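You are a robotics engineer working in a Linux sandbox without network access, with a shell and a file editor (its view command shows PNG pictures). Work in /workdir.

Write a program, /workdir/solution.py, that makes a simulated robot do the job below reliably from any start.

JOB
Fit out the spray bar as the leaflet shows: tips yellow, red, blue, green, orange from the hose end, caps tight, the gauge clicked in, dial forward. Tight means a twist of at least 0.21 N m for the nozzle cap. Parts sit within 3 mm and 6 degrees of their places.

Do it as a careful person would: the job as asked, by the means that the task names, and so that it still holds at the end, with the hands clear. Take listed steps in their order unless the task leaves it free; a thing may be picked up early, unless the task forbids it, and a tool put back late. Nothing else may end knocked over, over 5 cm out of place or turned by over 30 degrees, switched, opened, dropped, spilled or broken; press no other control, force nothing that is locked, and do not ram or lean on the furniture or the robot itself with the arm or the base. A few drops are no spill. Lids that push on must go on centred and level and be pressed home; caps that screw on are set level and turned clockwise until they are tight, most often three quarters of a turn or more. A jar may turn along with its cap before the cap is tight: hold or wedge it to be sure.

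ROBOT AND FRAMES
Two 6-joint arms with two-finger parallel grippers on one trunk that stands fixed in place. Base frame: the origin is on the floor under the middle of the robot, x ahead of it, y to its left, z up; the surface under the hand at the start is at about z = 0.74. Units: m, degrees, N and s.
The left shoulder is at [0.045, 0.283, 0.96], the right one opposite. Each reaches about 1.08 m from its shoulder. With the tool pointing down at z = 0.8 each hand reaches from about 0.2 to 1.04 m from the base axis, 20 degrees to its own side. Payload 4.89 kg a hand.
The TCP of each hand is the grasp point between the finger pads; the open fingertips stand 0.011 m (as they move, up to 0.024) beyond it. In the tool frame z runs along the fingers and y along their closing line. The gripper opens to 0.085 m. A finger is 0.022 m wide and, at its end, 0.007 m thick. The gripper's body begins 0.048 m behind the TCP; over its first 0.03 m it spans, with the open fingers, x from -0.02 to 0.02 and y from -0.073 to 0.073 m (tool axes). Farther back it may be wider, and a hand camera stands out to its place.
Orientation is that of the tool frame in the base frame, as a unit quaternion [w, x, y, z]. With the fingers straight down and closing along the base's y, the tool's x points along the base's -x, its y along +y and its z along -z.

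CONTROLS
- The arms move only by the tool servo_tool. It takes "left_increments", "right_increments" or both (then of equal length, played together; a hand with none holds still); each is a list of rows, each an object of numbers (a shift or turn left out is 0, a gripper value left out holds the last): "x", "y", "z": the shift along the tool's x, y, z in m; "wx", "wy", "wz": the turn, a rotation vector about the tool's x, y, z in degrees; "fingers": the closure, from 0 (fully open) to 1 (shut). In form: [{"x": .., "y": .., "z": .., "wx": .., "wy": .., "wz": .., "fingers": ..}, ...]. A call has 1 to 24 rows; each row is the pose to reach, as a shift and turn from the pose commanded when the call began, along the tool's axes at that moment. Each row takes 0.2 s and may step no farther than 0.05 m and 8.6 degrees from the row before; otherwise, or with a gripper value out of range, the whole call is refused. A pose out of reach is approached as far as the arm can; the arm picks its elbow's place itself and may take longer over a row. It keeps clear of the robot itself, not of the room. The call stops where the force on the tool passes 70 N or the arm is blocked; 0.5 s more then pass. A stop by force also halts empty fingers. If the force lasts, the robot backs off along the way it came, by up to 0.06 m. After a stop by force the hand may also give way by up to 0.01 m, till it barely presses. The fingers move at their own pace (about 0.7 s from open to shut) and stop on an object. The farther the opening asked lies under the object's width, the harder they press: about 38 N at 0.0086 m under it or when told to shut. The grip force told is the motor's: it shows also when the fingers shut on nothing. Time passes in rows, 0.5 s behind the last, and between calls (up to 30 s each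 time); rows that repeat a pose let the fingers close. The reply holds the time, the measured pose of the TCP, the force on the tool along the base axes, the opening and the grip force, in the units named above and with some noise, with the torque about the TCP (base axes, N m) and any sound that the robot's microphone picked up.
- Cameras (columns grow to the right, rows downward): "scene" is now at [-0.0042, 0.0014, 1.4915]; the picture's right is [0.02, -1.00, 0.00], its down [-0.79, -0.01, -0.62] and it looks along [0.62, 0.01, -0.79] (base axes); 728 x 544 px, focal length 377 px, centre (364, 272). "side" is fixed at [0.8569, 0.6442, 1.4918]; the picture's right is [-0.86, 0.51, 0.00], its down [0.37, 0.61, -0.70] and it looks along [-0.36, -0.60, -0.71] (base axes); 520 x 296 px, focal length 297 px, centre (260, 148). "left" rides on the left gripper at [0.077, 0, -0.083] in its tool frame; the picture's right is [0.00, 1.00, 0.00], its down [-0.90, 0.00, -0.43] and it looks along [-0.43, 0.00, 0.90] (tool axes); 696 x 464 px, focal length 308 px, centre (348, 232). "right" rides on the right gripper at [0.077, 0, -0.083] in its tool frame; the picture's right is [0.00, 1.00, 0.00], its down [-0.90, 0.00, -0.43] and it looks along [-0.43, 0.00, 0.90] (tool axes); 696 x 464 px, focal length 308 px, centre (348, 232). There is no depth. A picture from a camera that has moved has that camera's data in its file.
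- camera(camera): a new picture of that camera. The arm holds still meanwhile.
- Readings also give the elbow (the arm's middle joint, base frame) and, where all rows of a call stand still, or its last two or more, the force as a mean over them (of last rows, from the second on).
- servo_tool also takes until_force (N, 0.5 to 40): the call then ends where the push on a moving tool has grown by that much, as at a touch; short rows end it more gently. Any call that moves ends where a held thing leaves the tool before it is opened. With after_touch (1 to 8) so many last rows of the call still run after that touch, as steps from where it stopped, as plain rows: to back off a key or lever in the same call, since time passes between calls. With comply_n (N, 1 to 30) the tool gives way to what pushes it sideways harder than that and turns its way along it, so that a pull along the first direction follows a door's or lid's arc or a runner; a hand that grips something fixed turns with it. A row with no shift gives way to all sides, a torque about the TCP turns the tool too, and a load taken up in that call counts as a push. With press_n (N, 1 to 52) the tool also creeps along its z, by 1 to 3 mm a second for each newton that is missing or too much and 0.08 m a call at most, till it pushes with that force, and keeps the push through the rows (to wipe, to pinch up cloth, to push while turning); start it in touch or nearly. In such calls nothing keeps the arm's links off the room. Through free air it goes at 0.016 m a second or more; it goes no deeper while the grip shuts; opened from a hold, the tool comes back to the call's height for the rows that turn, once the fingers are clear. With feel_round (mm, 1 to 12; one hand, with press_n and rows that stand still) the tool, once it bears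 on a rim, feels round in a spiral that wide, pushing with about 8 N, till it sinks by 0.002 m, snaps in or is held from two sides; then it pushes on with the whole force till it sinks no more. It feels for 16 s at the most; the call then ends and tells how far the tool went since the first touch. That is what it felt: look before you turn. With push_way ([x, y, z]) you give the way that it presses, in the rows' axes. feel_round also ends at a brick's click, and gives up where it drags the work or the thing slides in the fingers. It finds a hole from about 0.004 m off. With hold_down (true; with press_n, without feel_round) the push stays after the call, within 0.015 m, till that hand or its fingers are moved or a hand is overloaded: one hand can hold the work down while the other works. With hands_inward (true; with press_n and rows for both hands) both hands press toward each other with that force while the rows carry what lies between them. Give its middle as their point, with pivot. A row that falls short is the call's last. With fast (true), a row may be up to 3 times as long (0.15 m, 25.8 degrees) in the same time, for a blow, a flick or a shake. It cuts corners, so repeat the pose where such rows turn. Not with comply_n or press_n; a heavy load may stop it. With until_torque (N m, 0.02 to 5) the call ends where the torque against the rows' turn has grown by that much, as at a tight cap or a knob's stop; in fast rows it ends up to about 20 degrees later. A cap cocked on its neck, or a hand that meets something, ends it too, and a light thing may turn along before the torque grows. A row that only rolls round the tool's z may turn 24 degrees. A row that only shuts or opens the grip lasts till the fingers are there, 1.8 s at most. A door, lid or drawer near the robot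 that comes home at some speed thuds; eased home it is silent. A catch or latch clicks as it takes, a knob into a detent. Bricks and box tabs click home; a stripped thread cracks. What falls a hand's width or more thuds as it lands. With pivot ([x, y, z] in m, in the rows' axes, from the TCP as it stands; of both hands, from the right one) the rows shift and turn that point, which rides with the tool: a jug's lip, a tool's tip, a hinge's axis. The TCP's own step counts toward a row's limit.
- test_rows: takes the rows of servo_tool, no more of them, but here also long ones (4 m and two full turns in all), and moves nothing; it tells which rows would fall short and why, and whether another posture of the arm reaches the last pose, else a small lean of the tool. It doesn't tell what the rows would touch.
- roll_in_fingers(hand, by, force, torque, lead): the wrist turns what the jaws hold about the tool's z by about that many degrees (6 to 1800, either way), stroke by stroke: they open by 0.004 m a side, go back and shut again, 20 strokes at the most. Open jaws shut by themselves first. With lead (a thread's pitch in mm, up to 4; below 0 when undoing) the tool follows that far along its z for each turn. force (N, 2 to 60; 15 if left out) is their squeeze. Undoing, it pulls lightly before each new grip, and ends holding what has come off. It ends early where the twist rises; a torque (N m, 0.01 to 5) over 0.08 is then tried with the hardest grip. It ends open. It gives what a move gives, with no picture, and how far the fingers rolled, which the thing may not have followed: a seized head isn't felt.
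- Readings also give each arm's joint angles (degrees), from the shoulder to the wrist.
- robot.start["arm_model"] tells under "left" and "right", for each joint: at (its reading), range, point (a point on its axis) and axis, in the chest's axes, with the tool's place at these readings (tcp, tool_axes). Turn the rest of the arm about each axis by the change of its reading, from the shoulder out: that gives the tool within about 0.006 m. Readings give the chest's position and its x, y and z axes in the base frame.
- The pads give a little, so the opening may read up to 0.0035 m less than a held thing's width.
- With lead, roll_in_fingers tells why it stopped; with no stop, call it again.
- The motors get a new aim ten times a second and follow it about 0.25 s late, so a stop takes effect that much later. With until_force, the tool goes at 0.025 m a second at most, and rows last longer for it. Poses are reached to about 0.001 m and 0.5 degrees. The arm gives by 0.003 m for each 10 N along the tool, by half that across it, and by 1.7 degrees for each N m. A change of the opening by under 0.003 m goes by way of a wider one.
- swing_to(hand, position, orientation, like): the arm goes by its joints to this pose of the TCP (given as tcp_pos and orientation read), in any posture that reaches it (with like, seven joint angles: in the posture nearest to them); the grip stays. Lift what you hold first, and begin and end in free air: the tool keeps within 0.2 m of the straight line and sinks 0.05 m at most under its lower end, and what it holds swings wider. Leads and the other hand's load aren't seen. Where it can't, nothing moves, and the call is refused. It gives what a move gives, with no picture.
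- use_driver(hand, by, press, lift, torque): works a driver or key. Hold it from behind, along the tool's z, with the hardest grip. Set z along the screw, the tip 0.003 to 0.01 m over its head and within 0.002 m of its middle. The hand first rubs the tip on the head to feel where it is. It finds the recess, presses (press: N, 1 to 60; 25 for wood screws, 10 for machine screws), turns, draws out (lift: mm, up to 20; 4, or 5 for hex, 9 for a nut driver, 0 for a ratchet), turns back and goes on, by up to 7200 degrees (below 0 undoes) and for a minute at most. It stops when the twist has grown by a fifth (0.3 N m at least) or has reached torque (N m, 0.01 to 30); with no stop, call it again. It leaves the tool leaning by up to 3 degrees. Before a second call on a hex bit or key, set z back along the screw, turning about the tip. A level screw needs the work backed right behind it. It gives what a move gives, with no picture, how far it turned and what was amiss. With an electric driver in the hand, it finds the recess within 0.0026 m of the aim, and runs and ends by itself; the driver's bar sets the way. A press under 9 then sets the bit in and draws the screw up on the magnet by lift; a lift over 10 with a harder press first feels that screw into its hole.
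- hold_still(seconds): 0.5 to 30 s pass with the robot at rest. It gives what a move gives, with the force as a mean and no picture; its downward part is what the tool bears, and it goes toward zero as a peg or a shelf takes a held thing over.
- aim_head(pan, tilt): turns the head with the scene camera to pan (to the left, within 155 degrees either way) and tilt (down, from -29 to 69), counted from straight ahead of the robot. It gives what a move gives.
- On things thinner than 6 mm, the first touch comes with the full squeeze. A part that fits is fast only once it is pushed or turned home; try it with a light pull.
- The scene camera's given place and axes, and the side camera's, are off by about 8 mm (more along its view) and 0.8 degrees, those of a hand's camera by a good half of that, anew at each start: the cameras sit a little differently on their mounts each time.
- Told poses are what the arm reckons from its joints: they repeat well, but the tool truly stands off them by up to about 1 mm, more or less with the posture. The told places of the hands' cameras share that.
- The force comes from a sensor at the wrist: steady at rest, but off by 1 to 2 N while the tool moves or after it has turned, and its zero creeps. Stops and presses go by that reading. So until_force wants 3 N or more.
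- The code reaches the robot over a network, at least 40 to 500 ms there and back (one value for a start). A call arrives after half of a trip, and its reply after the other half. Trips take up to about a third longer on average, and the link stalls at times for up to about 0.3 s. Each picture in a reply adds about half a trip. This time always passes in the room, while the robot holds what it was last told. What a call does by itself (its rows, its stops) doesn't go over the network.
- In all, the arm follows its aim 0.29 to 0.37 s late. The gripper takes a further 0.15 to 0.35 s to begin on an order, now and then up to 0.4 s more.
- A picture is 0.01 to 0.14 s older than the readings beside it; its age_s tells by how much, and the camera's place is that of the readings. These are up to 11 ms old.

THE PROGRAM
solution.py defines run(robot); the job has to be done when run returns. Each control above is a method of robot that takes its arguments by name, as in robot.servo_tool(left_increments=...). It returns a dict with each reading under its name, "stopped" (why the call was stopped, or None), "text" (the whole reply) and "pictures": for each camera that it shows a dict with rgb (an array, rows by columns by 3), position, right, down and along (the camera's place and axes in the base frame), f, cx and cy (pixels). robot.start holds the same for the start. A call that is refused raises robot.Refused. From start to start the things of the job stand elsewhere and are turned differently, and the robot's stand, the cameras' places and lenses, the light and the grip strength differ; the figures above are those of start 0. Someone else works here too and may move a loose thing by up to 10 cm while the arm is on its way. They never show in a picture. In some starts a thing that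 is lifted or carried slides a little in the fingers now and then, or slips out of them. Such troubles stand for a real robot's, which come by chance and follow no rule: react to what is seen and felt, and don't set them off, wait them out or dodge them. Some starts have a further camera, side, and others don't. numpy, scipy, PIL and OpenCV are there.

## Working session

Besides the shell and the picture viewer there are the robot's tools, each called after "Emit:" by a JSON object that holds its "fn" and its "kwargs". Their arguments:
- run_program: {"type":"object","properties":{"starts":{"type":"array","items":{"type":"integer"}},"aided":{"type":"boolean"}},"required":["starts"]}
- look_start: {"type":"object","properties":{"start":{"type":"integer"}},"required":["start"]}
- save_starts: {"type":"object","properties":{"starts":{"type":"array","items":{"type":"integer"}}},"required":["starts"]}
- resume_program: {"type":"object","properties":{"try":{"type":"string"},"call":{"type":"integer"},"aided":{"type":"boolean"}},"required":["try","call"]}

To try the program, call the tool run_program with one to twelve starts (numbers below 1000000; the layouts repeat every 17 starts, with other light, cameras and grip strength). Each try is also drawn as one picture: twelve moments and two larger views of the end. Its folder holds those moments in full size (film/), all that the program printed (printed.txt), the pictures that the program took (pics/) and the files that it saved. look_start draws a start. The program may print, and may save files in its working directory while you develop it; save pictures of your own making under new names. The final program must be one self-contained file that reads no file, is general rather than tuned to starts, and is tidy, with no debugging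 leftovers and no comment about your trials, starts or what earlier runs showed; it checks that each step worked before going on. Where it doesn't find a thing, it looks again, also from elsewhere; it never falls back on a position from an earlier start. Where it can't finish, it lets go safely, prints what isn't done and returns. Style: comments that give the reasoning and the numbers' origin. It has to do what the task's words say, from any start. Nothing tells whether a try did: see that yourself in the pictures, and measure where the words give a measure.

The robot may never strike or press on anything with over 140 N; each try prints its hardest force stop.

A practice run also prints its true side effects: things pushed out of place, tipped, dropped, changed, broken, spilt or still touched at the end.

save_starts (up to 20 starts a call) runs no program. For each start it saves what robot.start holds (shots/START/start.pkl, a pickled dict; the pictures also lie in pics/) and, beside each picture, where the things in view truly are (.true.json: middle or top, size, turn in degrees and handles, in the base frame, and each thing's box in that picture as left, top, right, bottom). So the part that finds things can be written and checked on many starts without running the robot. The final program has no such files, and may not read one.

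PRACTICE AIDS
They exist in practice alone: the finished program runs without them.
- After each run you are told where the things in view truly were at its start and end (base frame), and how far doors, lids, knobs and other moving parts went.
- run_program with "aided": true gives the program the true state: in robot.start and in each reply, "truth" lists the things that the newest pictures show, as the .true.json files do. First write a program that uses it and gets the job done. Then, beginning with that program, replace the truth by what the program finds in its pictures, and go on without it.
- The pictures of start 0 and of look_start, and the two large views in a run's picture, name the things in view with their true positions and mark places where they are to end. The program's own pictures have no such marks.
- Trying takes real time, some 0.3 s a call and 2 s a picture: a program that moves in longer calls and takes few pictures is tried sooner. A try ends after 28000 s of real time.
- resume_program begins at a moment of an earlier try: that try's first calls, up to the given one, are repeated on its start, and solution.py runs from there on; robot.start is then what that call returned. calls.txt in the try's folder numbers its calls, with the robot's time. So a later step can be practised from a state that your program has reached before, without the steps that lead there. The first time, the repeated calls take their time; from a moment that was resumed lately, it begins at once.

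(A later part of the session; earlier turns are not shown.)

```bash
cd /workdir && cat src/25_parts.py; cat build.sh dev/ed.py dev/off.py
```

```text
# ---------------------------------------------------------------------------- finding loose parts

class Patch:
    """A square cut out of a view round a point and brought to a given size of pixel."""

    def __init__(self, view, point, pixel, size):
        self.view, self.size, self.zoom = view, size, view.pixel_size(point) / pixel
        self.origin = (size - 1) / 2 - self.zoom * view.project(point)

    def cut(self, image):
        return cv2.warpAffine(image, np.c_[np.eye(2) * self.zoom, self.origin], (self.size, self.size))

    def project(self, points):
        return self.view.project(points) * self.zoom + self.origin

    def draw(self, kind, pose):
        """The part as its colour maps should show it, drawn three times too large for smooth edges."""
        image = np.zeros((3 * self.size, 3 * self.size, len(kind.colours)), np.float32)
        eye = pose.into(self.view.pose.p)
        for drum in sorted(kind.drums, key=lambda d: -np.sum((d.ends.mean(0) - eye) ** 2)):
            rims = np.round((3 * self.project(pose.out(drum.rims)) + 1) * 16).astype(np.int32)
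            rise = abs(drum.axis @ pose.R[2])
            if not drum.flat:
                lit = rims
                if drum.mirror:
                    cv2.fillConvexPoly(image, cv2.convexHull(rims.reshape(-1, 2)), 0, shift=4)
                    lit = rims[:, mirrors_roof(drum.spokes, eye - drum.ends[0], pose.R[2])]
                if lit.size:
                    cv2.fillConvexPoly(image, cv2.convexHull(lit.reshape(-1, 2)), drum.shade(0.7 - 0.7 * rise), shift=4)
            for end, normal in enumerate((-drum.axis, drum.axis)):
                if (eye - drum.ends[end]) @ normal > 0 and (end or not drum.flat):
                    lit = not drum.mirror or mirrors_roof(normal, eye - drum.ends[end], pose.R[2])
                    cv2.fillConvexPoly(image, rims[end], drum.shade(rise) if lit else 0, shift=4)
        return cv2.resize(image, (self.size,) * 2, interpolation=cv2.INTER_AREA).reshape(self.size, self.size, -1)


def mirrors_roof(normals, to_eye, up):
    facing = normals @ unit(to_eye)
    return (facing > 0) & (2 * facing * (normals @ up) - unit(to_eye) @ up > 0.05)


def detail(image):
    """An image less its blurred self, so that even expanses of a colour count for nothing."""
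    return (cv2.GaussianBlur(image, (0, 0), 0.8) - 0.85 * cv2.GaussianBlur(image, (0, 0), 3.5)).reshape(image.shape)


def match_poses(sights, kind, poses, shifts):
    """The pose, moved by one of the shifts, whose drawings explain the colours in all sights best.

    A sight is a view with a mask of its usable pixels. Returns the thing and how much it explains.
    """
    pixel, size = kind.reach / 15, 44
    middle = np.mean([pose.out(kind.middle) for pose in poses], axis=0)
    cuts = []
    for view, usable in sights:
        patch = Patch(view, middle, pixel, size)
        moves = np.round(patch.project(middle + shifts) - (size - 1) / 2).astype(int)
        border = np.abs(moves).max()
        wide = Patch(view, middle, pixel, size + 2 * border)
        usable = wide.cut(usable)[..., None]
        seen = detail(colour_maps(wide.cut(view.rgb), kind.colours) * usable) * usable
        cuts.append((patch, seen, usable, tuple((moves + border).T[::-1])))
    best = (-np.inf,)
    for pose in poses:
        drawn = [detail(patch.draw(kind, pose)) for patch, *_ in cuts]
        shared = sum(cv2.matchTemplate(seen, d, cv2.TM_CCORR)[at] for d, (_, seen, _, at) in zip(drawn, cuts))
        shown = sum(cv2.matchTemplate(usable, (d * d).sum(2), cv2.TM_CCORR)[at]
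                    for d, (_, _, usable, at) in zip(drawn, cuts))
        # A pose that is mostly hidden must not win by the little that shows.
        explained = shared / np.sqrt(np.maximum(shown, 0.35 * sum(np.sum(d * d) for d in drawn)) + 1e-6)
        i = explained.argmax()
        if explained[i] > best[0]:
            best = explained[i], pose, i, drawn
    explained, pose, i, drawn = best
    there = 1e-6
    for d, (_, seen, _, (rows, columns)) in zip(drawn, cuts):
        near = np.abs(d).sum(2) > 0.04
        there += np.sum(seen[rows[i]:, columns[i]:][:size, :size][near] ** 2) + 0.04 * np.sum(d * d)
    return Thing(kind, pose.shifted(shifts[i]), explained / np.sqrt(there)), explained * pixel


def outline(view, kind, pose):
    """The points on a part's edges that a view shows (part frame), and the edges' normals in the picture."""
    eye, points, tangents = pose.into(view.pose.p), [], []
    for drum in kind.drums:
        for rim in drum.rims[int(drum.flat):]:
            points.append(rim)
            tangents.append(np.cross(drum.axis, drum.spokes))
        across = np.cross(drum.axis, eye - drum.ends[0])
        count = int(drum.length / 1.5 / MM)
        if count > 1 and np.linalg.norm(across) > 1.5 * drum.radius:
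            sine = drum.radius / np.linalg.norm(across)
            for side in (-1, 1):
                spoke = side * np.sqrt(1 - sine ** 2) * unit(across) + sine * np.cross(unit(across), drum.axis)
                points.append(np.linspace(*drum.ends, count + 2)[1:-1] + drum.radius * spoke)
                tangents.append(np.tile(drum.axis, (count, 1)))
    points, tangents = np.concatenate(points), np.concatenate(tangents)
    shown = view.sample(view.open, pose.out(points)[None])[0] > 0.99
    rays = points[:, None] + unit(eye - points)[:, None] * np.geomspace(0.5, 45, 20)[:, None] * MM
    for drum in kind.drums:
        shown &= ~drum.contains(rays, 0.1 * MM).any(axis=1)
    points, tangents = points[shown], tangents[shown]
    along = view.project(pose.out(points + 0.1 * MM * tangents)) - view.project(pose.out(points))
    return points, unit(along + 1e-9)[:, ::-1] * [1, -1]


def find_edges(view, pixels, normals, search):
    """How far along each normal the nearest strong change of colour lies, and how sure that is (0 to 1)."""
    steps = np.arange(-search - 1.5, search + 1.51, 0.25)
    profile = cv2.remap(view.tones, (pixels[:, None] + normals[:, None] * steps[:, None]).astype(np.float32),
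                        None, cv2.INTER_CUBIC)
    slope, steps = np.linalg.norm(profile[:, 6:] - profile[:, :-6], axis=2), steps[3:-3]
    peak = (slope[:, 1:-1] >= slope[:, 2:]) & (slope[:, 1:-1] >= slope[:, :-2])
    slope, steps = slope[:, 1:-1] * peak, steps[1:-1]
    best = (slope * np.exp(-0.7 * (steps / search) ** 2)).argmax(axis=1)
    return steps[best], ramp(slope[np.arange(len(best)), best] - 1.5 * view.grain, 0.02, 0.16)


def edge_scores(view, kind, pose, shifts):
    """For each shift of a part, how well its edges then lie on changes of colour in a view (0 to 1)."""
    points, normals = outline(view, kind, pose)
    if not len(points):
        return np.zeros(len(shifts))
    pixels = view.project(pose.out(points) + shifts[:, None])
    sides = [cv2.remap(view.tones, (pixels + side * normals).astype(np.float32), None, cv2.INTER_LINEAR)
             for side in (-1, 1)]
    return np.tanh(np.linalg.norm(sides[0] - sides[1], axis=2) / 0.4).sum(axis=1) / (len(points) + 10)


def fit_edges(views, kind, pose, doubt, axes=np.eye(3)):
    """Refine a pose till the part's edges lie on those in the views; also returns the share that does.

    The doubt tells how far the pose may be off, in mm along the given axes and in degrees about them.
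    """
    middle, doubt = pose.out(kind.middle), np.array(doubt, float)

    def moved(x):
        R = turn(axes @ x[3:]) @ pose.R
        return Pose(middle + axes @ x[:3] * MM - R @ kind.middle, R)

    x = np.zeros(6)
    for search in (3, 3, 2, 2, 1.5, 1.5):
        slopes, gaps, sure = [np.zeros((0, 6))], [[]], [[]]
        for view in views:
            points, normals = outline(view, kind, moved(x))
            if len(points):
                pixels = view.project(moved(x).out(points))
                gap, weight = find_edges(view, pixels, normals, search)
                slopes.append(np.transpose([((view.project(moved(x + step).out(points)) - pixels) * normals).sum(1)
                                            for step in np.eye(6)]))
                gaps.append(gap)
                sure.append(weight)
        slopes, gaps, sure = map(np.concatenate, (slopes, gaps, sure))
        # Neighbouring points err together, so each counts as a measure with an error of 2 pixels.
        weight = sure / (1 + (3 * gaps / search) ** 2) / 2 ** 2
        x += np.linalg.solve(slopes.T * weight @ slopes + np.diag(doubt ** -2),
                             slopes.T @ (weight * gaps) - x / doubt ** 2)
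    return moved(x), float(np.sum(sure * (np.abs(gaps) < 1.1)) / (len(gaps) + 10))


LEAST_MATCH = 0.5  # parts match by 0.6 or more, gleams and shadows by 0.5 or less
SUPPORTS = np.array([0, 5, 12, 17.5]) * MM  # the table, the bar's plate, a holder, a cap
LEANING = [turn([0, 0, yaw]) @ turn([0, tilt, 0]) for tilt in (20, 42, 64, 120, 140, 160) for yaw in range(0, 360, 24)]
SCAN_STEP = 3 * MM
SCAN_HEIGHTS = np.array([8, 13, 20, 28, 38, 62]) * MM
SCAN_COLOURS = ["wood"] + [kind.colours[0] for kind in KINDS]


def scan(sights, ground):
    """How strongly the sights agree on each colour at several heights over a grid of ground points.

    Also returns how many of the sights see each of those places.
    """
    total = np.zeros((len(SCAN_HEIGHTS), *ground.shape[:2], len(SCAN_COLOURS) + 1), np.float32)
    for view, usable in sights:
        usable = cv2.pyrDown(usable)[..., None]
        maps = cv2.GaussianBlur(np.dstack([colour_maps(cv2.pyrDown(view.rgb), SCAN_COLOURS) * usable, usable]),
                                (0, 0), 1.8)
        maps[..., :-1] = np.sqrt(maps[..., :-1] * maps[..., -1:])  # the root favours agreement over strength
        for level, height in zip(total, SCAN_HEIGHTS):
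            level += cv2.remap(maps, (view.project(ground + height * UP) / 2).astype(np.float32), None,
                               cv2.INTER_LINEAR)
    return total[..., :-1] / np.maximum(total[..., -1:], 2), total[..., -1]


def best_sights(sights, point, count=4):
    """A few of the sights that show a point from near by and from different sides."""
    def worth(view):
        spread = min([angle_between(view.pose.p - point, other.pose.p - point) for other, _ in chosen] + [25])
        return (spread + 10) * unit(view.pose.p - point)[2] / np.linalg.norm(view.pose.p - point)

    around = point + heading(np.arange(0, 360, 45.0))[None] * 8 * MM
    left, chosen = [sight for sight in sights if sight[0].sample(sight[1], around).mean() > 0.55], []
    while left and len(chosen) < count:
        chosen.append(left.pop(int(np.argmax([worth(view) for view, _ in left]))))
    return chosen


def match_resting(sights, kind, spot, attitudes=None):
    """The best match of a part that lies still near a spot, on the table or on something low."""
    aside = np.linspace(-0.93, 0.93, 29) * kind.reach
    raised = np.arange(10, 15, 2) if kind in SOCKETS else np.arange(-2, 13 if kind is GAUGE else 23, 2)
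    return match_poses(sights, kind, [kind.resting(R, spot) for R in attitudes or kind.attitudes(15)],
                       grid(aside, aside, raised * MM).reshape(-1, 3))


def identify(sights, kind, spot, on_wood=False, attitudes=None):
    """The thing near a spot that shows a kind's colour, judged half by its colours and half by its edges."""
    thing, explained = match_resting(sights, kind, spot, attitudes)
    if kind is STRAINER and on_wood:
        socket, rival = max((match_resting(sights, socket, spot) for socket in SOCKETS), key=lambda m: m[1])
        sunk = thing.pose.R[2, 2] > 0.9 and thing.pose.p[2] < spot[2] + 6 * MM and apart(thing.middle, socket.middle) < 5 * MM
        thing = socket if sunk or rival > 0.85 * explained else thing
    views = [view for view, _ in sights]
    pose, share = fit_edges(views, thing.kind, thing.pose, (3, 3, 3, 4, 4, 15))
    if kind is GAUGE:  # on so large a part, half a step of the attitudes is beyond one fit's grasp
        pose, share = fit_edges(views, kind, pose, (3, 3, 3, 3, 3, 15))
    # A part that is all but in one of its rests is truly in it, and so with the height that it rests on.
    pose = thing.kind.squared(pose)
    rest = min(thing.kind.rests, key=lambda R: angle_between(R[2], pose.R[2]))
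    if angle_between(rest[2], pose.R[2]) < 5.5:
        raised = pose.out(thing.kind.hull)[:, 2].min() - spot[2]
        support = SUPPORTS[np.abs(SUPPORTS - raised).argmin()]
        known = raised < 0 or abs(raised - support) < 2.5 * MM
        under = np.r_[pose.out(thing.kind.middle)[:2], spot[2] + (support if known else raised)]
        pose = thing.kind.resting(pose.R @ turn(turn_between(rest[2], pose.R[2])), under)
        pose = thing.kind.squared(fit_edges(views, thing.kind, pose, (3, 3, 0.1 if known else 3, 0.1, 0.1, 15))[0])
    return Thing(thing.kind, pose, (thing.match + share) / 2)


def find_things(sights, ground, strength, wood, sought):
    """All parts and sockets that the sights show; each one found is blotted out of their masks.

    The kind that is sought is also tried in the attitudes in which it may lean on something.
    """
    things = []
    for kind in [GAUGE, *TIPS, CAP, STRAINER]:
        volume = strength[..., SCAN_COLOURS.index(kind.colours[0])][:None if kind is GAUGE else -1]
        if kind is GAUGE:
            volume = np.array([cv2.GaussianBlur(level, (0, 0), 2.5) for level in volume])
        flat = volume.max(axis=0)
        # What runs on along the bar for longer than any part, as its plate does, is taken away.
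        flat = cv2.morphologyEx(flat, cv2.MORPH_TOPHAT, np.ones((int(3.5 * kind.reach / SCAN_STEP) | 1, 1)))
        span = int(0.4 * kind.reach / SCAN_STEP) * 2 + 1
        peaks = np.argwhere((flat > 0.2) & (flat == cv2.dilate(flat, np.ones((span, span)))))
        for i, j in sorted(peaks, key=lambda peak: -flat[tuple(peak)])[:45 if kind is STRAINER else 2 * kind.count + 2]:
            for _ in range(2):  # the first match may be a neighbour that touches this part
                near = best_sights(sights, ground[i, j] + SCAN_HEIGHTS[volume[:, i, j].argmax()] * UP)
                thing = identify(near, kind, ground[i, j], wood[i, j]) if len(near) > 1 else None
                if thing and thing.kind is sought and 0.3 < thing.match < 0.65:
                    leaning = identify(near, kind, ground[i, j], wood[i, j], LEANING)
                    thing = leaning if leaning.match > max(thing.match, LEAST_MATCH) + 0.06 else thing
                if thing is None or thing.match < LEAST_MATCH:
                    break
                things.append(thing)
                for view, usable in sights:
                    for solid in thing.solids():
                        view.blot(usable, solid, 1)
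    return things


def find_near(views, kind, poses, shifts, doubt, axes=np.eye(3)):
    """The one of some poses and shifts that puts a part's edges on those in the views, refined within a doubt.

    The first pose and small shifts are slightly favoured. Also returns the share of the edges that was found.
    """
    scores = np.mean([[edge_scores(view, kind, pose, shifts) for pose in poses] for view in views], axis=0)
    scores -= 0.008 * (np.linalg.norm(shifts, axis=1) / MM + np.arange(len(poses))[:, None])
    i, j = np.unravel_index(scores.argmax(), scores.shape)
    return fit_edges(views, kind, poses[i].shifted(shifts[j]), doubt, axes)


def level_shifts(reach):
    steps = np.arange(-reach, reach + 0.1 * MM, 0.5 * MM)
    return grid(steps, steps, [0]).reshape(-1, 3)
#!/bin/bash
# ./build.sh            final build (lines marked #DEV are left out)
# ./build.sh tail.py    development build
cd /workdir; python3 - "$@" <<'P'
import sys,glob
s='\n\n\n'.join(open(f).read().strip('\n') for f in sorted(glob.glob('src/*.py'))+sys.argv[1:])+'\n'
if not sys.argv[1:]: s=''.join(l for l in s.splitlines(True) if '#DEV' not in l)
open('solution.py','w').write(s)
P
python3 -c "import solution"
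def ed(f,*pairs):
    f='/workdir/'+f; s=open(f).read()
    for a,b in zip(pairs[::2],pairs[1::2]):
        assert s.count(a)==1,(f,s.count(a),a)
        s=s.replace(a,b)
    open(f,'w').write(s)
def between(f,a,b,new):
    f='/workdir/'+f; s=open(f).read(); i=s.index(a); j=s.index(b,i) if b else len(s)
    open(f,'w').write(s[:i]+new+s[j:])
import sys; sys.path.insert(0,'/workdir/dev'); sys.path.insert(0,'/workdir')
import glob,pickle,json
from sheet import load,sheet
exec('\n'.join(open(f).read() for f in sorted(glob.glob('/workdir/src/*.py'))))
np.set_printoptions(suppress=True,linewidth=200)
def show(v,gam=0.7): return (255*np.clip(v.rgb[:,:,::-1],0,1)**gam).astype(np.uint8).copy()
def zoomv(v,P,r,size=300,gam=0.7,lines=(),img=None):
    c=v.project(P); k=size/2/(r/v.pixel_size(P)); M=np.array([[-k,0,size/2+k*c[0]],[0,-k,size/2+k*c[1]]])
    im=cv2.warpAffine(show(v,gam) if img is None else img,M,(size,size),flags=cv2.INTER_CUBIC)
    for L in lines:
        q=v.project(np.array(L))@M[:,:2].T+M[:,2]; cv2.polylines(im,[np.round(q*16).astype(np.int32)],True,(255,0,255),1,cv2.LINE_AA,4)
    return im
def dataset(d):
    log=pickle.load(open(d+'/log.pkl','rb')); sv=[];cl=[];ca=[]
    for side in ('left','right'):
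        vs=[View(load(f),log[side]['mount'],width=0.0852) for f in sorted(glob.glob(f'{d}/pics/*{side}.png'))[1:]]
        for v in vs: v.side=side
        ca+=vs[:6]; sv+=vs[6:14]; cl+=vs[14:]
    return log,Pose(*log['left']['bar']),ca,sv,cl
DS=['runs/006_start0']+sorted(d[:-8] for d in glob.glob('runs/008_*/log.pkl'))
def views_of(d,ns):
    L=pickle.load(open(d+'/log.pkl','rb'))
    fs=sorted([f for f in glob.glob(d+'/pics/*.png') if ('left' in f or 'right' in f) and '/000_' not in f],key=lambda f:int(f.split('/')[-1].split('_')[0]))
    out=[]
    for n in ns:
        side,w,m=L['views'][n]; v=View(load(fs[n-1]),L[side]['mount'],w); v.side=side; v.n=n; out.append(v)
    return out,{s:Pose(*L[s]['bar']) for s in ('left','right') if s in L}
```

Emit:
{"fn": "run_program", "kwargs": {"starts": [1,7,9,0,2,3,5,6,11,12]}}

```text
start 1: the program did not end by itself; ended at 97 s after 74 calls; force stops 0; side effects: none; picture: runs/020_start1/film.png
truly, at the start (base frame, m): nozzle strainer middle [0.425, -0.071, 0.754], turned 100.0 degrees; yellow nozzle tip middle [0.669, -0.12, 0.751], turned -18.0 degrees; nozzle strainer middle [0.638, 0.249, 0.754], turned -171.0 degrees; red nozzle tip middle [0.54, -0.259, 0.751], turned -131.0 degrees; nozzle strainer middle [0.533, 0.389, 0.754], turned 68.0 degrees; blue nozzle tip middle [0.733, -0.33, 0.751], turned -131.0 degrees; nozzle strainer middle [0.72, 0.312, 0.754], turned 84.0 degrees; green nozzle tip middle [0.477, -0.202, 0.751], turned -109.0 degrees; nozzle strainer middle [0.484, 0.342, 0.754], turned 151.0 degrees; orange nozzle tip middle [0.572, 0.108, 0.751], turned 10.0 degrees; nozzle cap middle [0.625, 0.356, 0.749], turned 3.0 degrees; nozzle cap middle [0.699, 0.194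, 0.749], turned 123.0 degrees; nozzle cap middle [0.408, 0.2, 0.749], turned 72.0 degrees; nozzle cap middle [0.686, 0.013, 0.749], turned -115.0 degrees; nozzle cap middle [0.687, -0.245, 0.749], turned 139.0 degrees; pressure gauge middle [0.615, -0.354, 0.776], turned 113.0 degrees
truly, at the end (base frame, m): nozzle strainer middle [0.425, -0.071, 0.754], turned 100.0 degrees; yellow nozzle tip middle [0.669, -0.12, 0.751], turned -18.0 degrees; nozzle strainer middle [0.638, 0.249, 0.754], turned -171.0 degrees; red nozzle tip middle [0.54, -0.259, 0.751], turned -131.0 degrees; nozzle strainer middle [0.533, 0.389, 0.754], turned 68.0 degrees; blue nozzle tip middle [0.733, -0.33, 0.751], turned -131.0 degrees; nozzle strainer middle [0.72, 0.312, 0.754], turned 84.0 degrees; green nozzle tip middle [0.477, -0.202, 0.751], turned -109.0 degrees; nozzle strainer middle [0.484, 0.342, 0.754], turned 151.0 degrees; orange nozzle tip middle [0.572, 0.108, 0.751], turned 10.0 degrees; nozzle cap middle [0.625, 0.356, 0.749], turned 3.0 degrees; nozzle cap middle [0.699, 0.194, 0.749], turned 123.0 degrees; nozzle cap middle [0.408, 0.2, 0.749], turned 72.0 degrees; nozzle cap middle [0.686, 0.013, 0.749], turned -115.0 degrees; nozzle cap middle [0.687, -0.245, 0.749], turned 139.0 degrees; pressure gauge middle [0.615, -0.354, 0.776], turned 113.0 degrees

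start 7: the program ran to its end; ended at 1907 s after 833 calls; force stops 0; side effects: none; picture: runs/020_start7/film.png
truly, at the start (base frame, m): nozzle strainer middle [0.492, -0.142, 0.754], turned -80.0 degrees; yellow nozzle tip middle [0.737, -0.139, 0.751], turned -65.0 degrees; nozzle strainer middle [0.754, 0.13, 0.754], turned 101.0 degrees; red nozzle tip middle [0.748, 0.001, 0.751], turned -65.0 degrees; nozzle strainer middle [0.666, 0.314, 0.754], turned -99.0 degrees; blue nozzle tip middle [0.737, 0.062, 0.751], turned -44.0 degrees; nozzle strainer middle [0.583, 0.235, 0.754], turned 174.0 degrees; green nozzle tip middle [0.469, -0.26, 0.751], turned 88.0 degrees; nozzle strainer middle [0.641, 0.031, 0.759], turned -97.0 degrees; orange nozzle tip middle [0.525, -0.347, 0.751], turned 75.0 degrees; nozzle cap middle [0.454, 0.309, 0.749], turned -89.0 degrees; nozzle cap middle [0.869, 0.247, 0.749], turned 35.0 degrees; nozzle cap middle [0.783, 0.262, 0.749], turned -172.0 degrees; nozzle cap middle [0.499, -0.273, 0.749], turned -94.0 degrees; nozzle cap middle [0.856, -0.345, 0.749], turned -153.0 degrees; pressure gauge middle [0.704, -0.272, 0.776], turned -133.0 degrees
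truly, at the end (base frame, m): nozzle strainer middle [0.665, -0.125, 0.81], turned -75.0 degrees; yellow nozzle tip middle [0.665, 0.134, 0.831], turned -53.0 degrees; nozzle strainer middle [0.664, 0.005, 0.81], turned 89.0 degrees; red nozzle tip middle [0.665, 0.071, 0.831], turned -65.0 degrees; nozzle strainer middle [0.665, 0.135, 0.81], turned -116.0 degrees; blue nozzle tip middle [0.664, 0.005, 0.831], turned -96.0 degrees; nozzle strainer middle [0.665, 0.07, 0.81], turned 146.0 degrees; green nozzle tip middle [0.664, -0.06, 0.831], turned 98.0 degrees; nozzle strainer middle [0.664, -0.06, 0.81], turned -71.0 degrees; orange nozzle tip middle [0.766, -0.054, 0.754], turned -91.0 degrees; nozzle cap middle [0.665, 0.005, 0.822], turned -117.0 degrees; nozzle cap middle [0.665, 0.07, 0.822], turned 9.0 degrees; nozzle cap middle [0.665, 0.135, 0.822], turned 163.0 degrees; nozzle cap middle [0.665, -0.06, 0.822], turned -87.0 degrees; nozzle cap middle [0.766, -0.054, 0.755], turned -96.0 degrees; pressure gauge middle [0.704, -0.272, 0.776], turned -133.0 degrees
Setback with the cap on neck 1: the cap is no longer where it was seen
Setback with the cap on neck 1: the cap is no longer where it was seen
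Setback with the cap on neck 1: the cap on neck 1 is not seen to be home
Setback with the cap on neck 2: the cap on neck 2 is not seen to be home
Setback with the cap on neck 3: the cap on neck 3 is not seen to be home
Setback with the cap on neck 5: the cap on neck 5 is not seen to be home
Setback with the cap on neck 5: it found no way there; nothing moved
Setback with the cap on neck 5: it found no way there; nothing moved
Setback with the cap on neck 5: the fingers did not close on the cap as planned
Setback with the cap on neck 5: the cap is no longer where it was seen
Setback with the cap on neck 5: the cap is no longer where it was seen
Setback with the cap on neck 5: the cap is no longer where it was seen
Not done: the cap on neck 5, the gauge in the coupler

start 9: the program ran to its end; ended at 1853 s after 753 calls; force stops 0; side effects: none; picture: runs/020_start9/film.png
truly, at the start (base frame, m): nozzle strainer middle [0.639, 0.34, 0.754], turned 168.0 degrees; yellow nozzle tip middle [0.541, 0.086, 0.751], turned 7.0 degrees; nozzle strainer middle [0.667, 0.087, 0.754], turned 36.0 degrees; red nozzle tip middle [0.535, -0.094, 0.751], turned -32.0 degrees; nozzle strainer middle [0.844, 0.144, 0.754], turned -23.0 degrees; blue nozzle tip middle [0.655, -0.319, 0.751], turned 175.0 degrees; nozzle strainer middle [0.81, 0.094, 0.754], turned 20.0 degrees; green nozzle tip middle [0.662, -0.185, 0.751], turned -24.0 degrees; nozzle strainer middle [0.553, -0.006, 0.754], turned -60.0 degrees; orange nozzle tip middle [0.641, -0.111, 0.751], turned -140.0 degrees; nozzle cap middle [0.462, 0.105, 0.749], turned -86.0 degrees; nozzle cap middle [0.731, 0.338, 0.749], turned -70.0 degrees; nozzle cap middle [0.805, 0.331, 0.749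], turned -33.0 degrees; nozzle cap middle [0.847, -0.296, 0.749], turned -30.0 degrees; nozzle cap middle [0.812, 0.007, 0.749], turned -26.0 degrees; pressure gauge middle [0.828, -0.135, 0.776], turned -114.0 degrees
truly, at the end (base frame, m): yellow nozzle tip middle [0.715, 0.185, 0.831], turned 22.0 degrees; nozzle strainer middle [0.715, -0.01, 0.81], turned 25.0 degrees; red nozzle tip middle [0.714, 0.12, 0.831], turned -10.0 degrees; nozzle strainer middle [0.715, 0.12, 0.81], turned -25.0 degrees; blue nozzle tip middle [0.715, 0.054, 0.831], turned -151.0 degrees; nozzle strainer middle [0.715, 0.054, 0.81], turned 12.0 degrees; green nozzle tip middle [0.714, -0.01, 0.831], turned -17.0 degrees; nozzle strainer middle [0.715, -0.074, 0.81], turned -68.0 degrees; orange nozzle tip middle [0.715, -0.074, 0.831], turned -127.0 degrees; nozzle cap middle [0.715, 0.055, 0.822], turned -95.0 degrees; nozzle cap middle [0.715, 0.185, 0.822], turned -93.0 degrees; nozzle cap middle [0.715, 0.12, 0.822], turned -59.0 degrees; nozzle cap middle [0.715, -0.075, 0.822], turned -29.0 degrees; nozzle cap middle [0.715, -0.01, 0.822], turned -60.0 degrees; pressure gauge middle [0.715, -0.15, 0.828], turned -90.0 degrees
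Setback with the green tip on neck 4: the green tip is no longer where it was seen
Setback with the green tip on neck 4: no green tip was at hand, so the table was looked over again
Setback with the cap on neck 1: the cap on neck 1 is not seen to be home
Setback with the cap on neck 2: the cap on neck 2 is not seen to be home
The spray bar is fitted out.

start 0: the program ran to its end; ended at 1936 s after 898 calls; force stops 0; side effects: none; picture: runs/020_start0/film.png
truly, at the start (base frame, m): nozzle strainer middle [0.583, 0.309, 0.754], turned 94.0 degrees; yellow nozzle tip middle [0.573, -0.071, 0.748], turned -87.0 degrees; nozzle strainer middle [0.569, 0.246, 0.754], turned 96.0 degrees; red nozzle tip middle [0.443, -0.077, 0.751], turned -127.0 degrees; nozzle strainer middle [0.512, 0.391, 0.754], turned 52.0 degrees; blue nozzle tip middle [0.781, -0.034, 0.748], turned 124.0 degrees; nozzle strainer middle [0.423, 0.08, 0.754], turned -33.0 degrees; green nozzle tip middle [0.547, -0.317, 0.751], turned -73.0 degrees; nozzle strainer middle [0.724, -0.206, 0.754], turned 116.0 degrees; orange nozzle tip middle [0.676, -0.416, 0.751], turned 54.0 degrees; nozzle cap middle [0.506, 0.006, 0.749], turned -78.0 degrees; nozzle cap middle [0.712, 0.369, 0.749], turned 126.0 degrees; nozzle cap middle [0.747, 0.063, 0.749], turned 129.0 degrees; nozzle cap middle [0.457, -0.28, 0.749], turned 80.0 degrees; nozzle cap middle [0.744, -0.055, 0.749], turned -165.0 degrees; pressure gauge middle [0.615, -0.303, 0.776], turned 101.0 degrees
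truly, at the end (base frame, m): nozzle strainer middle [0.615, 0.12, 0.81], turned 86.0 degrees; yellow nozzle tip middle [0.363, -0.01, 0.748], turned -79.0 degrees; nozzle strainer middle [0.615, 0.055, 0.81], turned 87.0 degrees; red nozzle tip middle [0.614, 0.12, 0.831], turned -104.0 degrees; nozzle strainer middle [0.615, 0.185, 0.81], turned 37.0 degrees; blue nozzle tip middle [0.387, -0.108, 0.748], turned 96.0 degrees; nozzle strainer middle [0.615, -0.01, 0.81], turned -46.0 degrees; green nozzle tip middle [0.547, -0.317, 0.751], turned -73.0 degrees; nozzle strainer middle [0.615, -0.075, 0.81], turned 127.0 degrees; orange nozzle tip middle [0.676, -0.416, 0.751], turned 54.0 degrees; nozzle cap middle [0.506, 0.006, 0.749], turned -78.0 degrees; nozzle cap middle [0.712, 0.369, 0.749], turned 126.0 degrees; nozzle cap middle [0.747, 0.063, 0.749], turned 129.0 degrees; nozzle cap middle [0.457, -0.28, 0.749], turned 80.0 degrees; nozzle cap middle [0.744, -0.055, 0.749], turned -165.0 degrees; pressure gauge middle [0.615, -0.303, 0.776], turned 101.0 degrees
Setback with the yellow tip on neck 1: it found no way there; nothing moved
Setback with the yellow tip on neck 1: it found no way there; nothing moved
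Setback with the yellow tip on neck 1: it found no way there; nothing moved
Setback with the yellow tip on neck 1: it found no way there; nothing moved
Setback with the yellow tip on neck 1: it found no way there; nothing moved
Setback with the yellow tip on neck 1: it found no way there; nothing moved
Setback with the yellow tip on neck 1: it found no way there; nothing moved
Setback with the yellow tip on neck 1: it found no way there; nothing moved
Setback with the yellow tip on neck 1: it found no way there; nothing moved
Setback with the yellow tip on neck 1: it found no way there; nothing moved
Setback with the yellow tip on neck 1: it found no way there; nothing moved
Setback with the yellow tip on neck 1: it found no way there; nothing moved
Setback with the blue tip on neck 3: it found no way there; nothing moved
Setback with the blue tip on neck 3: it found no way there; nothing moved
Setback with the blue tip on neck 3: it found no way there; nothing moved
Setback with the blue tip on neck 3: it found no way there; nothing moved
Setback with the blue tip on neck 3: it found no way there; nothing moved
Setback with the blue tip on neck 3: it found no way there; nothing moved
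Not done: the yellow tip on neck 1, the blue tip on neck 3, the green tip on neck 4, the orange tip on neck 5, the cap on neck 1, the cap on neck 2, the cap on neck 3, the cap on neck 4, the cap on neck 5, the gauge in the coupler

start 2: the program ran to its end; ended at 1910 s after 867 calls; force stops 0; side effects: none; picture: runs/020_start2/film.png
truly, at the start (base frame, m): nozzle strainer middle [0.546, 0.032, 0.754], turned 126.0 degrees; yellow nozzle tip middle [0.751, -0.135, 0.751], turned 36.0 degrees; nozzle strainer middle [0.671, 0.1, 0.754], turned -127.0 degrees; red nozzle tip middle [0.561, -0.125, 0.751], turned 84.0 degrees; nozzle strainer middle [0.682, 0.395, 0.754], turned -67.0 degrees; blue nozzle tip middle [0.835, -0.101, 0.751], turned 162.0 degrees; nozzle strainer middle [0.801, 0.266, 0.754], turned -31.0 degrees; green nozzle tip middle [0.854, -0.16, 0.751], turned 106.0 degrees; nozzle strainer middle [0.814, -0.027, 0.754], turned 114.0 degrees; orange nozzle tip middle [0.608, -0.244, 0.751], turned 147.0 degrees; nozzle cap middle [0.765, 0.374, 0.749], turned -123.0 degrees; nozzle cap middle [0.819, 0.209, 0.749], turned 33.0 degrees; nozzle cap middle [0.723, 0.441, 0.749], turned -98.0 degrees; nozzle cap middle [0.772, 0.144, 0.749], turned 97.0 degrees; nozzle cap middle [0.829, 0.104, 0.749], turned -77.0 degrees; pressure gauge middle [0.763, 0.037, 0.754], turned -177.0 degrees
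truly, at the end (base frame, m): nozzle strainer middle [0.715, 0.09, 0.81], turned 131.0 degrees; yellow nozzle tip middle [0.715, 0.285, 0.831], turned 70.0 degrees; red nozzle tip middle [0.715, 0.22, 0.831], turned 123.0 degrees; blue nozzle tip middle [0.715, 0.155, 0.831], turned -172.0 degrees; green nozzle tip middle [0.714, 0.089, 0.831], turned 123.0 degrees; nozzle strainer middle [0.859, -0.395, 0.747], turned 64.0 degrees; orange nozzle tip middle [0.608, -0.244, 0.751], turned 147.0 degrees; nozzle cap middle [0.715, 0.22, 0.822], turned -145.0 degrees; nozzle cap middle [0.715, 0.155, 0.822], turned -27.0 degrees; nozzle cap middle [0.715, 0.285, 0.822], turned -168.0 degrees; nozzle cap middle [0.772, 0.144, 0.749], turned 97.0 degrees; nozzle cap middle [0.829, 0.104, 0.749], turned -77.0 degrees; pressure gauge middle [0.763, 0.037, 0.754], turned -177.0 degrees
Setback with the strainer in neck 5: the strainer is no longer where it was seen
Setback with the strainer in neck 5: the strainer is no longer where it was seen
Setback with the strainer in neck 5: it found no way there; nothing moved
Setback with the strainer in neck 5: it found no way there; nothing moved
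Setback with the strainer in neck 5: it found no way there; nothing moved
Setback with the strainer in neck 5: it found no way there; nothing moved
Setback with the strainer in neck 5: it found no way there; nothing moved
Setback with the strainer in neck 5: it found no way there; nothing moved
Setback with the strainer in neck 5: it found no way there; nothing moved
Setback with the strainer in neck 5: it found no way there; nothing moved
Setback with the strainer in neck 5: it found no way there; nothing moved
Setback with the strainer in neck 5: it found no way there; nothing moved
Setback with the cap on neck 1: the cap on neck 1 is not seen to be home
Setback with the cap on neck 2: the cap on neck 2 is not seen to be home
Setback with the cap on neck 3: the cap on neck 3 is not seen to be home
Not done: the strainer in neck 5, the orange tip on neck 5, the cap on neck 4, the cap on neck 5, the gauge in the coupler

start 3: the program ran to its end; ended at 1969 s after 1020 calls; force stops 0; side effects: none; picture: runs/020_start3/film.png
truly, at the start (base frame, m): nozzle strainer middle [0.672, 0.189, 0.754], turned 81.0 degrees; yellow nozzle tip middle [0.673, -0.076, 0.751], turned -32.0 degrees; nozzle strainer middle [0.833, 0.112, 0.754], turned 5.0 degrees; red nozzle tip middle [0.558, 0.077, 0.751], turned 121.0 degrees; nozzle strainer middle [0.758, 0.485, 0.754], turned -134.0 degrees; blue nozzle tip middle [0.555, -0.015, 0.751], turned 18.0 degrees; nozzle strainer middle [0.785, -0.139, 0.754], turned -84.0 degrees; green nozzle tip middle [0.684, 0.05, 0.756], turned 125.0 degrees; nozzle strainer middle [0.79, 0.002, 0.747], turned 79.0 degrees; orange nozzle tip middle [0.566, -0.175, 0.751], turned 124.0 degrees; nozzle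 cap middle [0.513, 0.123, 0.749], turned -93.0 degrees; nozzle cap middle [0.458, 0.204, 0.749], turned -100.0 degrees; nozzle cap middle [0.734, 0.366, 0.749], turned 97.0 degrees; nozzle cap middle [0.513, -0.226, 0.749], turned 2.0 degrees; nozzle cap middle [0.911, -0.212, 0.749], turned 106.0 degrees; pressure gauge middle [0.794, -0.316, 0.776], turned -19.0 degrees
truly, at the end (base frame, m): nozzle strainer middle [0.715, 0.17, 0.81], turned 75.0 degrees; yellow nozzle tip middle [0.673, -0.076, 0.751], turned -32.0 degrees; nozzle strainer middle [0.715, 0.105, 0.81], turned -5.0 degrees; red nozzle tip middle [0.558, 0.077, 0.751], turned 121.0 degrees; nozzle strainer middle [0.715, 0.234, 0.81], turned -152.0 degrees; blue nozzle tip middle [0.555, -0.015, 0.751], turned 18.0 degrees; nozzle strainer middle [0.785, -0.139, 0.754], turned -84.0 degrees; green nozzle tip middle [0.684, 0.05, 0.756], turned 125.0 degrees; nozzle strainer middle [0.496, -0.1, 0.747], turned 82.0 degrees; orange nozzle tip middle [0.566, -0.175, 0.751], turned 124.0 degrees; nozzle cap middle [0.513, 0.123, 0.749], turned -93.0 degrees; nozzle cap middle [0.458, 0.204, 0.749], turned -100.0 degrees; nozzle cap middle [0.734, 0.366, 0.749], turned 97.0 degrees; nozzle cap middle [0.513, -0.226, 0.749], turned 2.0 degrees; nozzle cap middle [0.911, -0.212, 0.749], turned 106.0 degrees; pressure gauge middle [0.794, -0.316, 0.776], turned -19.0 degrees
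Setback with the strainer in neck 4: it found no way there; nothing moved
Setback with the strainer in neck 4: it found no way there; nothing moved
Setback with the strainer in neck 4: it found no way there; nothing moved
Setback with the strainer in neck 4: it found no way there; nothing moved
Setback with the strainer in neck 4: it found no way there; nothing moved
Setback with the strainer in neck 4: it found no way there; nothing moved
Setback with the strainer in neck 4: it found no way there; nothing moved
Setback with the strainer in neck 4: it found no way there; nothing moved
Setback with the strainer in neck 4: it found no way there; nothing moved
Setback with the strainer in neck 4: it found no way there; nothing moved
Setback with the strainer in neck 4: it found no way there; nothing moved
Setback with the strainer in neck 4: it found no way there; nothing moved
Setback with the strainer in neck 5: it found no way there; nothing moved
Setback with the strainer in neck 5: it found no way there; nothing moved
Setback with the strainer in neck 5: it found no way there; nothing moved
Setback with the strainer in neck 5: it found no way there; nothing moved
Setback with the strainer in neck 5: it found no way there; nothing moved
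Setback with the strainer in neck 5: it found no way there; nothing moved
Setback with the strainer in neck 5: it found no way there; nothing moved
Setback with the strainer in neck 5: it found no way there; nothing moved
Setback with the strainer in neck 5: it found no way there; nothing moved
Setback with the strainer in neck 5: it found no way there; nothing moved
Setback with the strainer in neck 5: it found no way there; nothing moved
Not done: the strainer in neck 4, the strainer in neck 5, the yellow tip on neck 1, the red tip on neck 2, the blue tip on neck 3, the green tip on neck 4, the orange tip on neck 5, the cap on neck 1, the cap on neck 2, the cap on neck 3, the cap on neck 4, the cap on neck 5, the gauge in the coupler

start 5: the program ran to its end; ended at 1867 s after 723 calls; force stops 0; side effects: none; picture: runs/020_start5/film.png
truly, at the start (base frame, m): nozzle strainer middle [0.511, 0.252, 0.754], turned -143.0 degrees; yellow nozzle tip middle [0.476, -0.002, 0.751], turned -178.0 degrees; nozzle strainer middle [0.486, 0.213, 0.754], turned 131.0 degrees; red nozzle tip middle [0.804, 0.182, 0.751], turned 87.0 degrees; nozzle strainer middle [0.732, -0.062, 0.754], turned -39.0 degrees; blue nozzle tip middle [0.712, -0.111, 0.75], turned 102.0 degrees; nozzle strainer middle [0.707, 0.167, 0.754], turned 153.0 degrees; green nozzle tip middle [0.4, -0.089, 0.751], turned 148.0 degrees; nozzle strainer middle [0.631, 0.398, 0.754], turned 34.0 degrees; orange nozzle tip middle [0.492, -0.055, 0.751], turned -99.0 degrees; nozzle cap middle [0.682, 0.294, 0.749], turned -133.0 degrees; nozzle cap middle [0.924, 0.257, 0.749], turned -10.0 degrees; nozzle cap middle [0.466, 0.102, 0.749], turned 4.0 degrees; nozzle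 cap middle [0.383, -0.059, 0.749], turned -115.0 degrees; nozzle cap middle [0.684, -0.24, 0.749], turned 143.0 degrees; pressure gauge middle [0.594, -0.272, 0.776], turned -151.0 degrees
truly, at the end (base frame, m): nozzle strainer middle [0.665, 0.12, 0.81], turned -162.0 degrees; yellow nozzle tip middle [0.665, 0.185, 0.831], turned -157.0 degrees; nozzle strainer middle [0.666, 0.055, 0.81], turned 113.0 degrees; red nozzle tip middle [0.665, 0.12, 0.831], turned 73.0 degrees; nozzle strainer middle [0.665, -0.074, 0.81], turned -26.0 degrees; blue nozzle tip middle [0.666, 0.055, 0.831], turned 131.0 degrees; nozzle strainer middle [0.665, -0.01, 0.81], turned 133.0 degrees; green nozzle tip middle [0.666, -0.01, 0.831], turned -139.0 degrees; nozzle strainer middle [0.665, 0.185, 0.81], turned 10.0 degrees; orange nozzle tip middle [0.665, -0.075, 0.831], turned -107.0 degrees; nozzle cap middle [0.665, 0.12, 0.822], turned 146.0 degrees; nozzle cap middle [0.665, 0.185, 0.822], turned -31.0 degrees; nozzle cap middle [0.665, 0.055, 0.822], turned -24.0 degrees; nozzle cap middle [0.665, -0.01, 0.822], turned -140.0 degrees; nozzle cap middle [0.665, -0.075, 0.822], turned 144.0 degrees; pressure gauge middle [0.665, -0.15, 0.828], turned -90.0 degrees
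Setback with the strainer in neck 1: the strainer is no longer where it was seen
Setback with the strainer in neck 1: the strainer is no longer where it was seen
Setback with the cap on neck 1: the cap on neck 1 is not seen to be home
Setback with the cap on neck 2: the cap on neck 2 is not seen to be home
Setback with the cap on neck 3: the cap on neck 3 is not seen to be home
The spray bar is fitted out.

start 6: the program ran to its end; ended at 2034 s after 1036 calls; force stops 0; side effects: none; picture: runs/020_start6/film.png
truly, at the start (base frame, m): nozzle strainer middle [0.474, 0.287, 0.754], turned -86.0 degrees; yellow nozzle tip middle [0.633, -0.102, 0.768], turned 131.0 degrees; nozzle strainer middle [0.699, 0.11, 0.754], turned -111.0 degrees; red nozzle tip middle [0.663, 0.162, 0.751], turned 178.0 degrees; nozzle strainer middle [0.539, 0.386, 0.754], turned -101.0 degrees; blue nozzle tip middle [0.67, 0.224, 0.748], turned -45.0 degrees; nozzle strainer middle [0.44, 0.103, 0.754], turned -90.0 degrees; green nozzle tip middle [0.419, 0.018, 0.751], turned 23.0 degrees; nozzle strainer middle [0.561, 0.133, 0.754], turned -108.0 degrees; orange nozzle tip middle [0.505, -0.147, 0.751], turned 24.0 degrees; nozzle cap middle [0.555, 0.56, 0.749], turned -147.0 degrees; nozzle cap middle [0.715, 0.531, 0.749], turned -129.0 degrees; nozzle cap middle [0.806, 0.406, 0.749], turned -134.0 degrees; nozzle cap middle [0.733, -0.147, 0.749], turned 17.0 degrees; nozzle cap middle [0.634, -0.114, 0.749], turned -102.0 degrees; pressure gauge middle [0.717, 0.016, 0.776], turned 146.0 degrees
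truly, at the end (base frame, m): nozzle strainer middle [0.614, 0.285, 0.81], turned -71.0 degrees; yellow nozzle tip middle [0.614, 0.285, 0.831], turned -172.0 degrees; nozzle strainer middle [0.615, 0.09, 0.81], turned -113.0 degrees; red nozzle tip middle [0.616, 0.22, 0.831], turned 170.0 degrees; blue nozzle tip middle [0.434, 0.224, 0.748], turned -45.0 degrees; nozzle strainer middle [0.614, 0.025, 0.81], turned -88.0 degrees; green nozzle tip middle [0.614, 0.09, 0.831], turned 32.0 degrees; nozzle strainer middle [0.615, 0.155, 0.81], turned -120.0 degrees; orange nozzle tip middle [0.615, 0.024, 0.831], turned -36.0 degrees; nozzle cap middle [0.615, 0.285, 0.822], turned 164.0 degrees; nozzle cap middle [0.615, 0.22, 0.828], turned -161.0 degrees; nozzle cap middle [0.804, 0.405, 0.749], turned -113.0 degrees; nozzle cap middle [0.733, -0.147, 0.749], turned 17.0 degrees; nozzle cap middle [0.634, -0.114, 0.749], turned -102.0 degrees; pressure gauge middle [0.717, 0.016, 0.776], turned 146.0 degrees
Setback with the strainer in neck 1: the strainer in neck 1 is not seen to be home
Setback with the cap on neck 1: the cap on neck 1 is not seen to be home
Setback with the cap on neck 2: the cap is no longer where it was seen
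Setback with the cap on neck 2: the cap is no longer where it was seen
Setback with the cap on neck 2: the cap on neck 2 is not seen to be home
Setback with the cap on neck 2: the cap would not go in
Setback with the cap on neck 2: the cap would not go in
Not done: the blue tip on neck 3, the cap on neck 2, the cap on neck 3, the cap on neck 4, the cap on neck 5, the gauge in the coupler

start 11: the program ran to its end; ended at 1951 s after 829 calls; force stops 0; side effects: none; picture: runs/020_start11/film.png
truly, at the start (base frame, m): nozzle strainer middle [0.803, 0.176, 0.754], turned -116.0 degrees; yellow nozzle tip middle [0.599, 0.164, 0.751], turned -34.0 degrees; nozzle strainer middle [0.588, 0.504, 0.754], turned -176.0 degrees; red nozzle tip middle [0.467, -0.04, 0.751], turned 54.0 degrees; nozzle strainer middle [0.615, 0.304, 0.754], turned 92.0 degrees; blue nozzle tip middle [0.737, 0.243, 0.751], turned 48.0 degrees; nozzle strainer middle [0.747, 0.01, 0.754], turned 27.0 degrees; green nozzle tip middle [0.517, 0.318, 0.751], turned 133.0 degrees; nozzle strainer middle [0.685, 0.36, 0.754], turned -32.0 degrees; orange nozzle tip middle [0.588, -0.033, 0.763], turned 93.0 degrees; nozzle cap middle [0.695, 0.467, 0.749], turned -64.0 degrees; nozzle cap middle [0.816, 0.528, 0.749], turned -12.0 degrees; nozzle cap middle [0.793, 0.277, 0.749], turned 175.0 degrees; nozzle cap middle [0.638, -0.17, 0.749], turned 99.0 degrees; nozzle cap middle [0.542, -0.172, 0.749], turned -31.0 degrees; pressure gauge middle [0.547, -0.236, 0.776], turned 14.0 degrees
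truly, at the end (base frame, m): nozzle strainer middle [0.665, 0.09, 0.81], turned -127.0 degrees; yellow nozzle tip middle [0.412, 0.079, 0.748], turned -43.0 degrees; nozzle strainer middle [0.665, 0.285, 0.81], turned 166.0 degrees; red nozzle tip middle [0.665, 0.22, 0.831], turned 78.0 degrees; nozzle strainer middle [0.665, 0.155, 0.81], turned 84.0 degrees; blue nozzle tip middle [0.664, 0.155, 0.831], turned 51.0 degrees; nozzle strainer middle [0.664, 0.025, 0.81], turned 24.0 degrees; green nozzle tip middle [0.665, 0.089, 0.831], turned 117.0 degrees; nozzle strainer middle [0.665, 0.22, 0.81], turned -86.0 degrees; orange nozzle tip middle [0.665, 0.024, 0.831], turned 103.0 degrees; nozzle cap middle [0.665, 0.155, 0.822], turned -104.0 degrees; nozzle cap middle [0.665, 0.22, 0.822], turned -53.0 degrees; nozzle cap middle [0.793, 0.277, 0.749], turned 175.0 degrees; nozzle cap middle [0.638, -0.17, 0.749], turned 99.0 degrees; nozzle cap middle [0.542, -0.172, 0.749], turned -31.0 degrees; pressure gauge middle [0.547, -0.236, 0.776], turned 14.0 degrees
Setback with the yellow tip on neck 1: the yellow tip is no longer where it was seen
Setback with the yellow tip on neck 1: the yellow tip is no longer where it was seen
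Setback with the yellow tip on neck 1: it found no way there; nothing moved
Setback with the yellow tip on neck 1: it found no way there; nothing moved
Setback with the yellow tip on neck 1: it found no way there; nothing moved
Setback with the yellow tip on neck 1: it found no way there; nothing moved
Setback with the yellow tip on neck 1: it found no way there; nothing moved
Setback with the yellow tip on neck 1: it found no way there; nothing moved
Setback with the yellow tip on neck 1: it found no way there; nothing moved
Setback with the yellow tip on neck 1: it found no way there; nothing moved
Setback with the yellow tip on neck 1: it found no way there; nothing moved
Setback with the cap on neck 2: the cap on neck 2 is not seen to be home
Not done: the yellow tip on neck 1, the cap on neck 1, the cap on neck 4, the cap on neck 5, the gauge in the coupler

start 12: the program ran to its end; ended at 1932 s after 912 calls; force stops 0; side effects: none; picture: runs/020_start12/film.png
truly, at the start (base frame, m): nozzle strainer middle [0.712, 0.204, 0.754], turned -61.0 degrees; yellow nozzle tip middle [0.734, -0.184, 0.751], turned -107.0 degrees; nozzle strainer middle [0.68, 0.272, 0.754], turned 176.0 degrees; red nozzle tip middle [0.718, 0.003, 0.751], turned -49.0 degrees; nozzle strainer middle [0.626, -0.201, 0.754], turned -112.0 degrees; blue nozzle tip middle [0.723, -0.288, 0.751], turned 75.0 degrees; nozzle strainer middle [0.562, 0.046, 0.754], turned -79.0 degrees; green nozzle tip middle [0.776, -0.132, 0.751], turned 152.0 degrees; nozzle strainer middle [0.7, 0.163, 0.754], turned -94.0 degrees; orange nozzle tip middle [0.539, -0.326, 0.751], turned -40.0 degrees; nozzle cap middle [0.785, 0.231, 0.749], turned 133.0 degrees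; nozzle cap middle [0.796, 0.029, 0.749], turned -169.0 degrees; nozzle cap middle [0.756, -0.087, 0.749], turned 9.0 degrees; nozzle cap middle [0.755, -0.216, 0.749], turned -53.0 degrees; nozzle cap middle [0.417, -0.157, 0.749], turned 81.0 degrees; pressure gauge middle [0.555, -0.407, 0.776], turned 57.0 degrees
truly, at the end (base frame, m): nozzle strainer middle [0.665, 0.02, 0.81], turned -111.0 degrees; yellow nozzle tip middle [0.734, -0.184, 0.751], turned -107.0 degrees; nozzle strainer middle [0.665, 0.085, 0.81], turned 158.0 degrees; red nozzle tip middle [0.718, 0.003, 0.751], turned -49.0 degrees; nozzle strainer middle [0.626, -0.201, 0.754], turned -112.0 degrees; blue nozzle tip middle [0.723, -0.288, 0.751], turned 75.0 degrees; nozzle strainer middle [0.665, -0.11, 0.81], turned -85.0 degrees; green nozzle tip middle [0.776, -0.132, 0.751], turned 152.0 degrees; nozzle strainer middle [0.509, -0.032, 0.747], turned -100.0 degrees; orange nozzle tip middle [0.539, -0.326, 0.751], turned -40.0 degrees; nozzle cap middle [0.785, 0.231, 0.749], turned 133.0 degrees; nozzle cap middle [0.796, 0.029, 0.749], turned -169.0 degrees; nozzle cap middle [0.756, -0.087, 0.749], turned 9.0 degrees; nozzle cap middle [0.755, -0.216, 0.749], turned -53.0 degrees; nozzle cap middle [0.417, -0.157, 0.749], turned 81.0 degrees; pressure gauge middle [0.555, -0.407, 0.776], turned 57.0 degrees
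Setback with the strainer in neck 3: the fingers did not close on the strainer as planned
Setback with the strainer in neck 3: the strainer is no longer where it was seen
Setback with the strainer in neck 3: it found no way there; nothing moved
Setback with the strainer in neck 3: it found no way there; nothing moved
Setback with the strainer in neck 3: it found no way there; nothing moved
Setback with the strainer in neck 3: it found no way there; nothing moved
Setback with the strainer in neck 3: it found no way there; nothing moved
Setback with the strainer in neck 3: it found no way there; nothing moved
Setback with the strainer in neck 3: it found no way there; nothing moved
Setback with the strainer in neck 3: it found no way there; nothing moved
Setback with the strainer in neck 3: it found no way there; nothing moved
Setback with the strainer in neck 3: it found no way there; nothing moved
Setback with the strainer in neck 4: it found no way there; nothing moved
Setback with the strainer in neck 4: it found no way there; nothing moved
Setback with the strainer in neck 5: it found no way there; nothing moved
Setback with the strainer in neck 5: it found no way there; nothing moved
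Setback with the strainer in neck 5: it found no way there; nothing moved
Setback with the strainer in neck 5: it found no way there; nothing moved
Setback with the strainer in neck 5: it found no way there; nothing moved
Setback with the strainer in neck 5: it found no way there; nothing moved
Setback with the strainer in neck 5: it found no way there; nothing moved
Setback with the strainer in neck 5: it found no way there; nothing moved
Setback with the strainer in neck 5: it found no way there; nothing moved
Not done: the strainer in neck 3, the strainer in neck 5, the yellow tip on neck 1, the red tip on neck 2, the blue tip on neck 3, the green tip on neck 4, the orange tip on neck 5, the cap on neck 1, the cap on neck 2, the cap on neck 3, the cap on neck 4, the cap on neck 5, the gauge in the coupler
```

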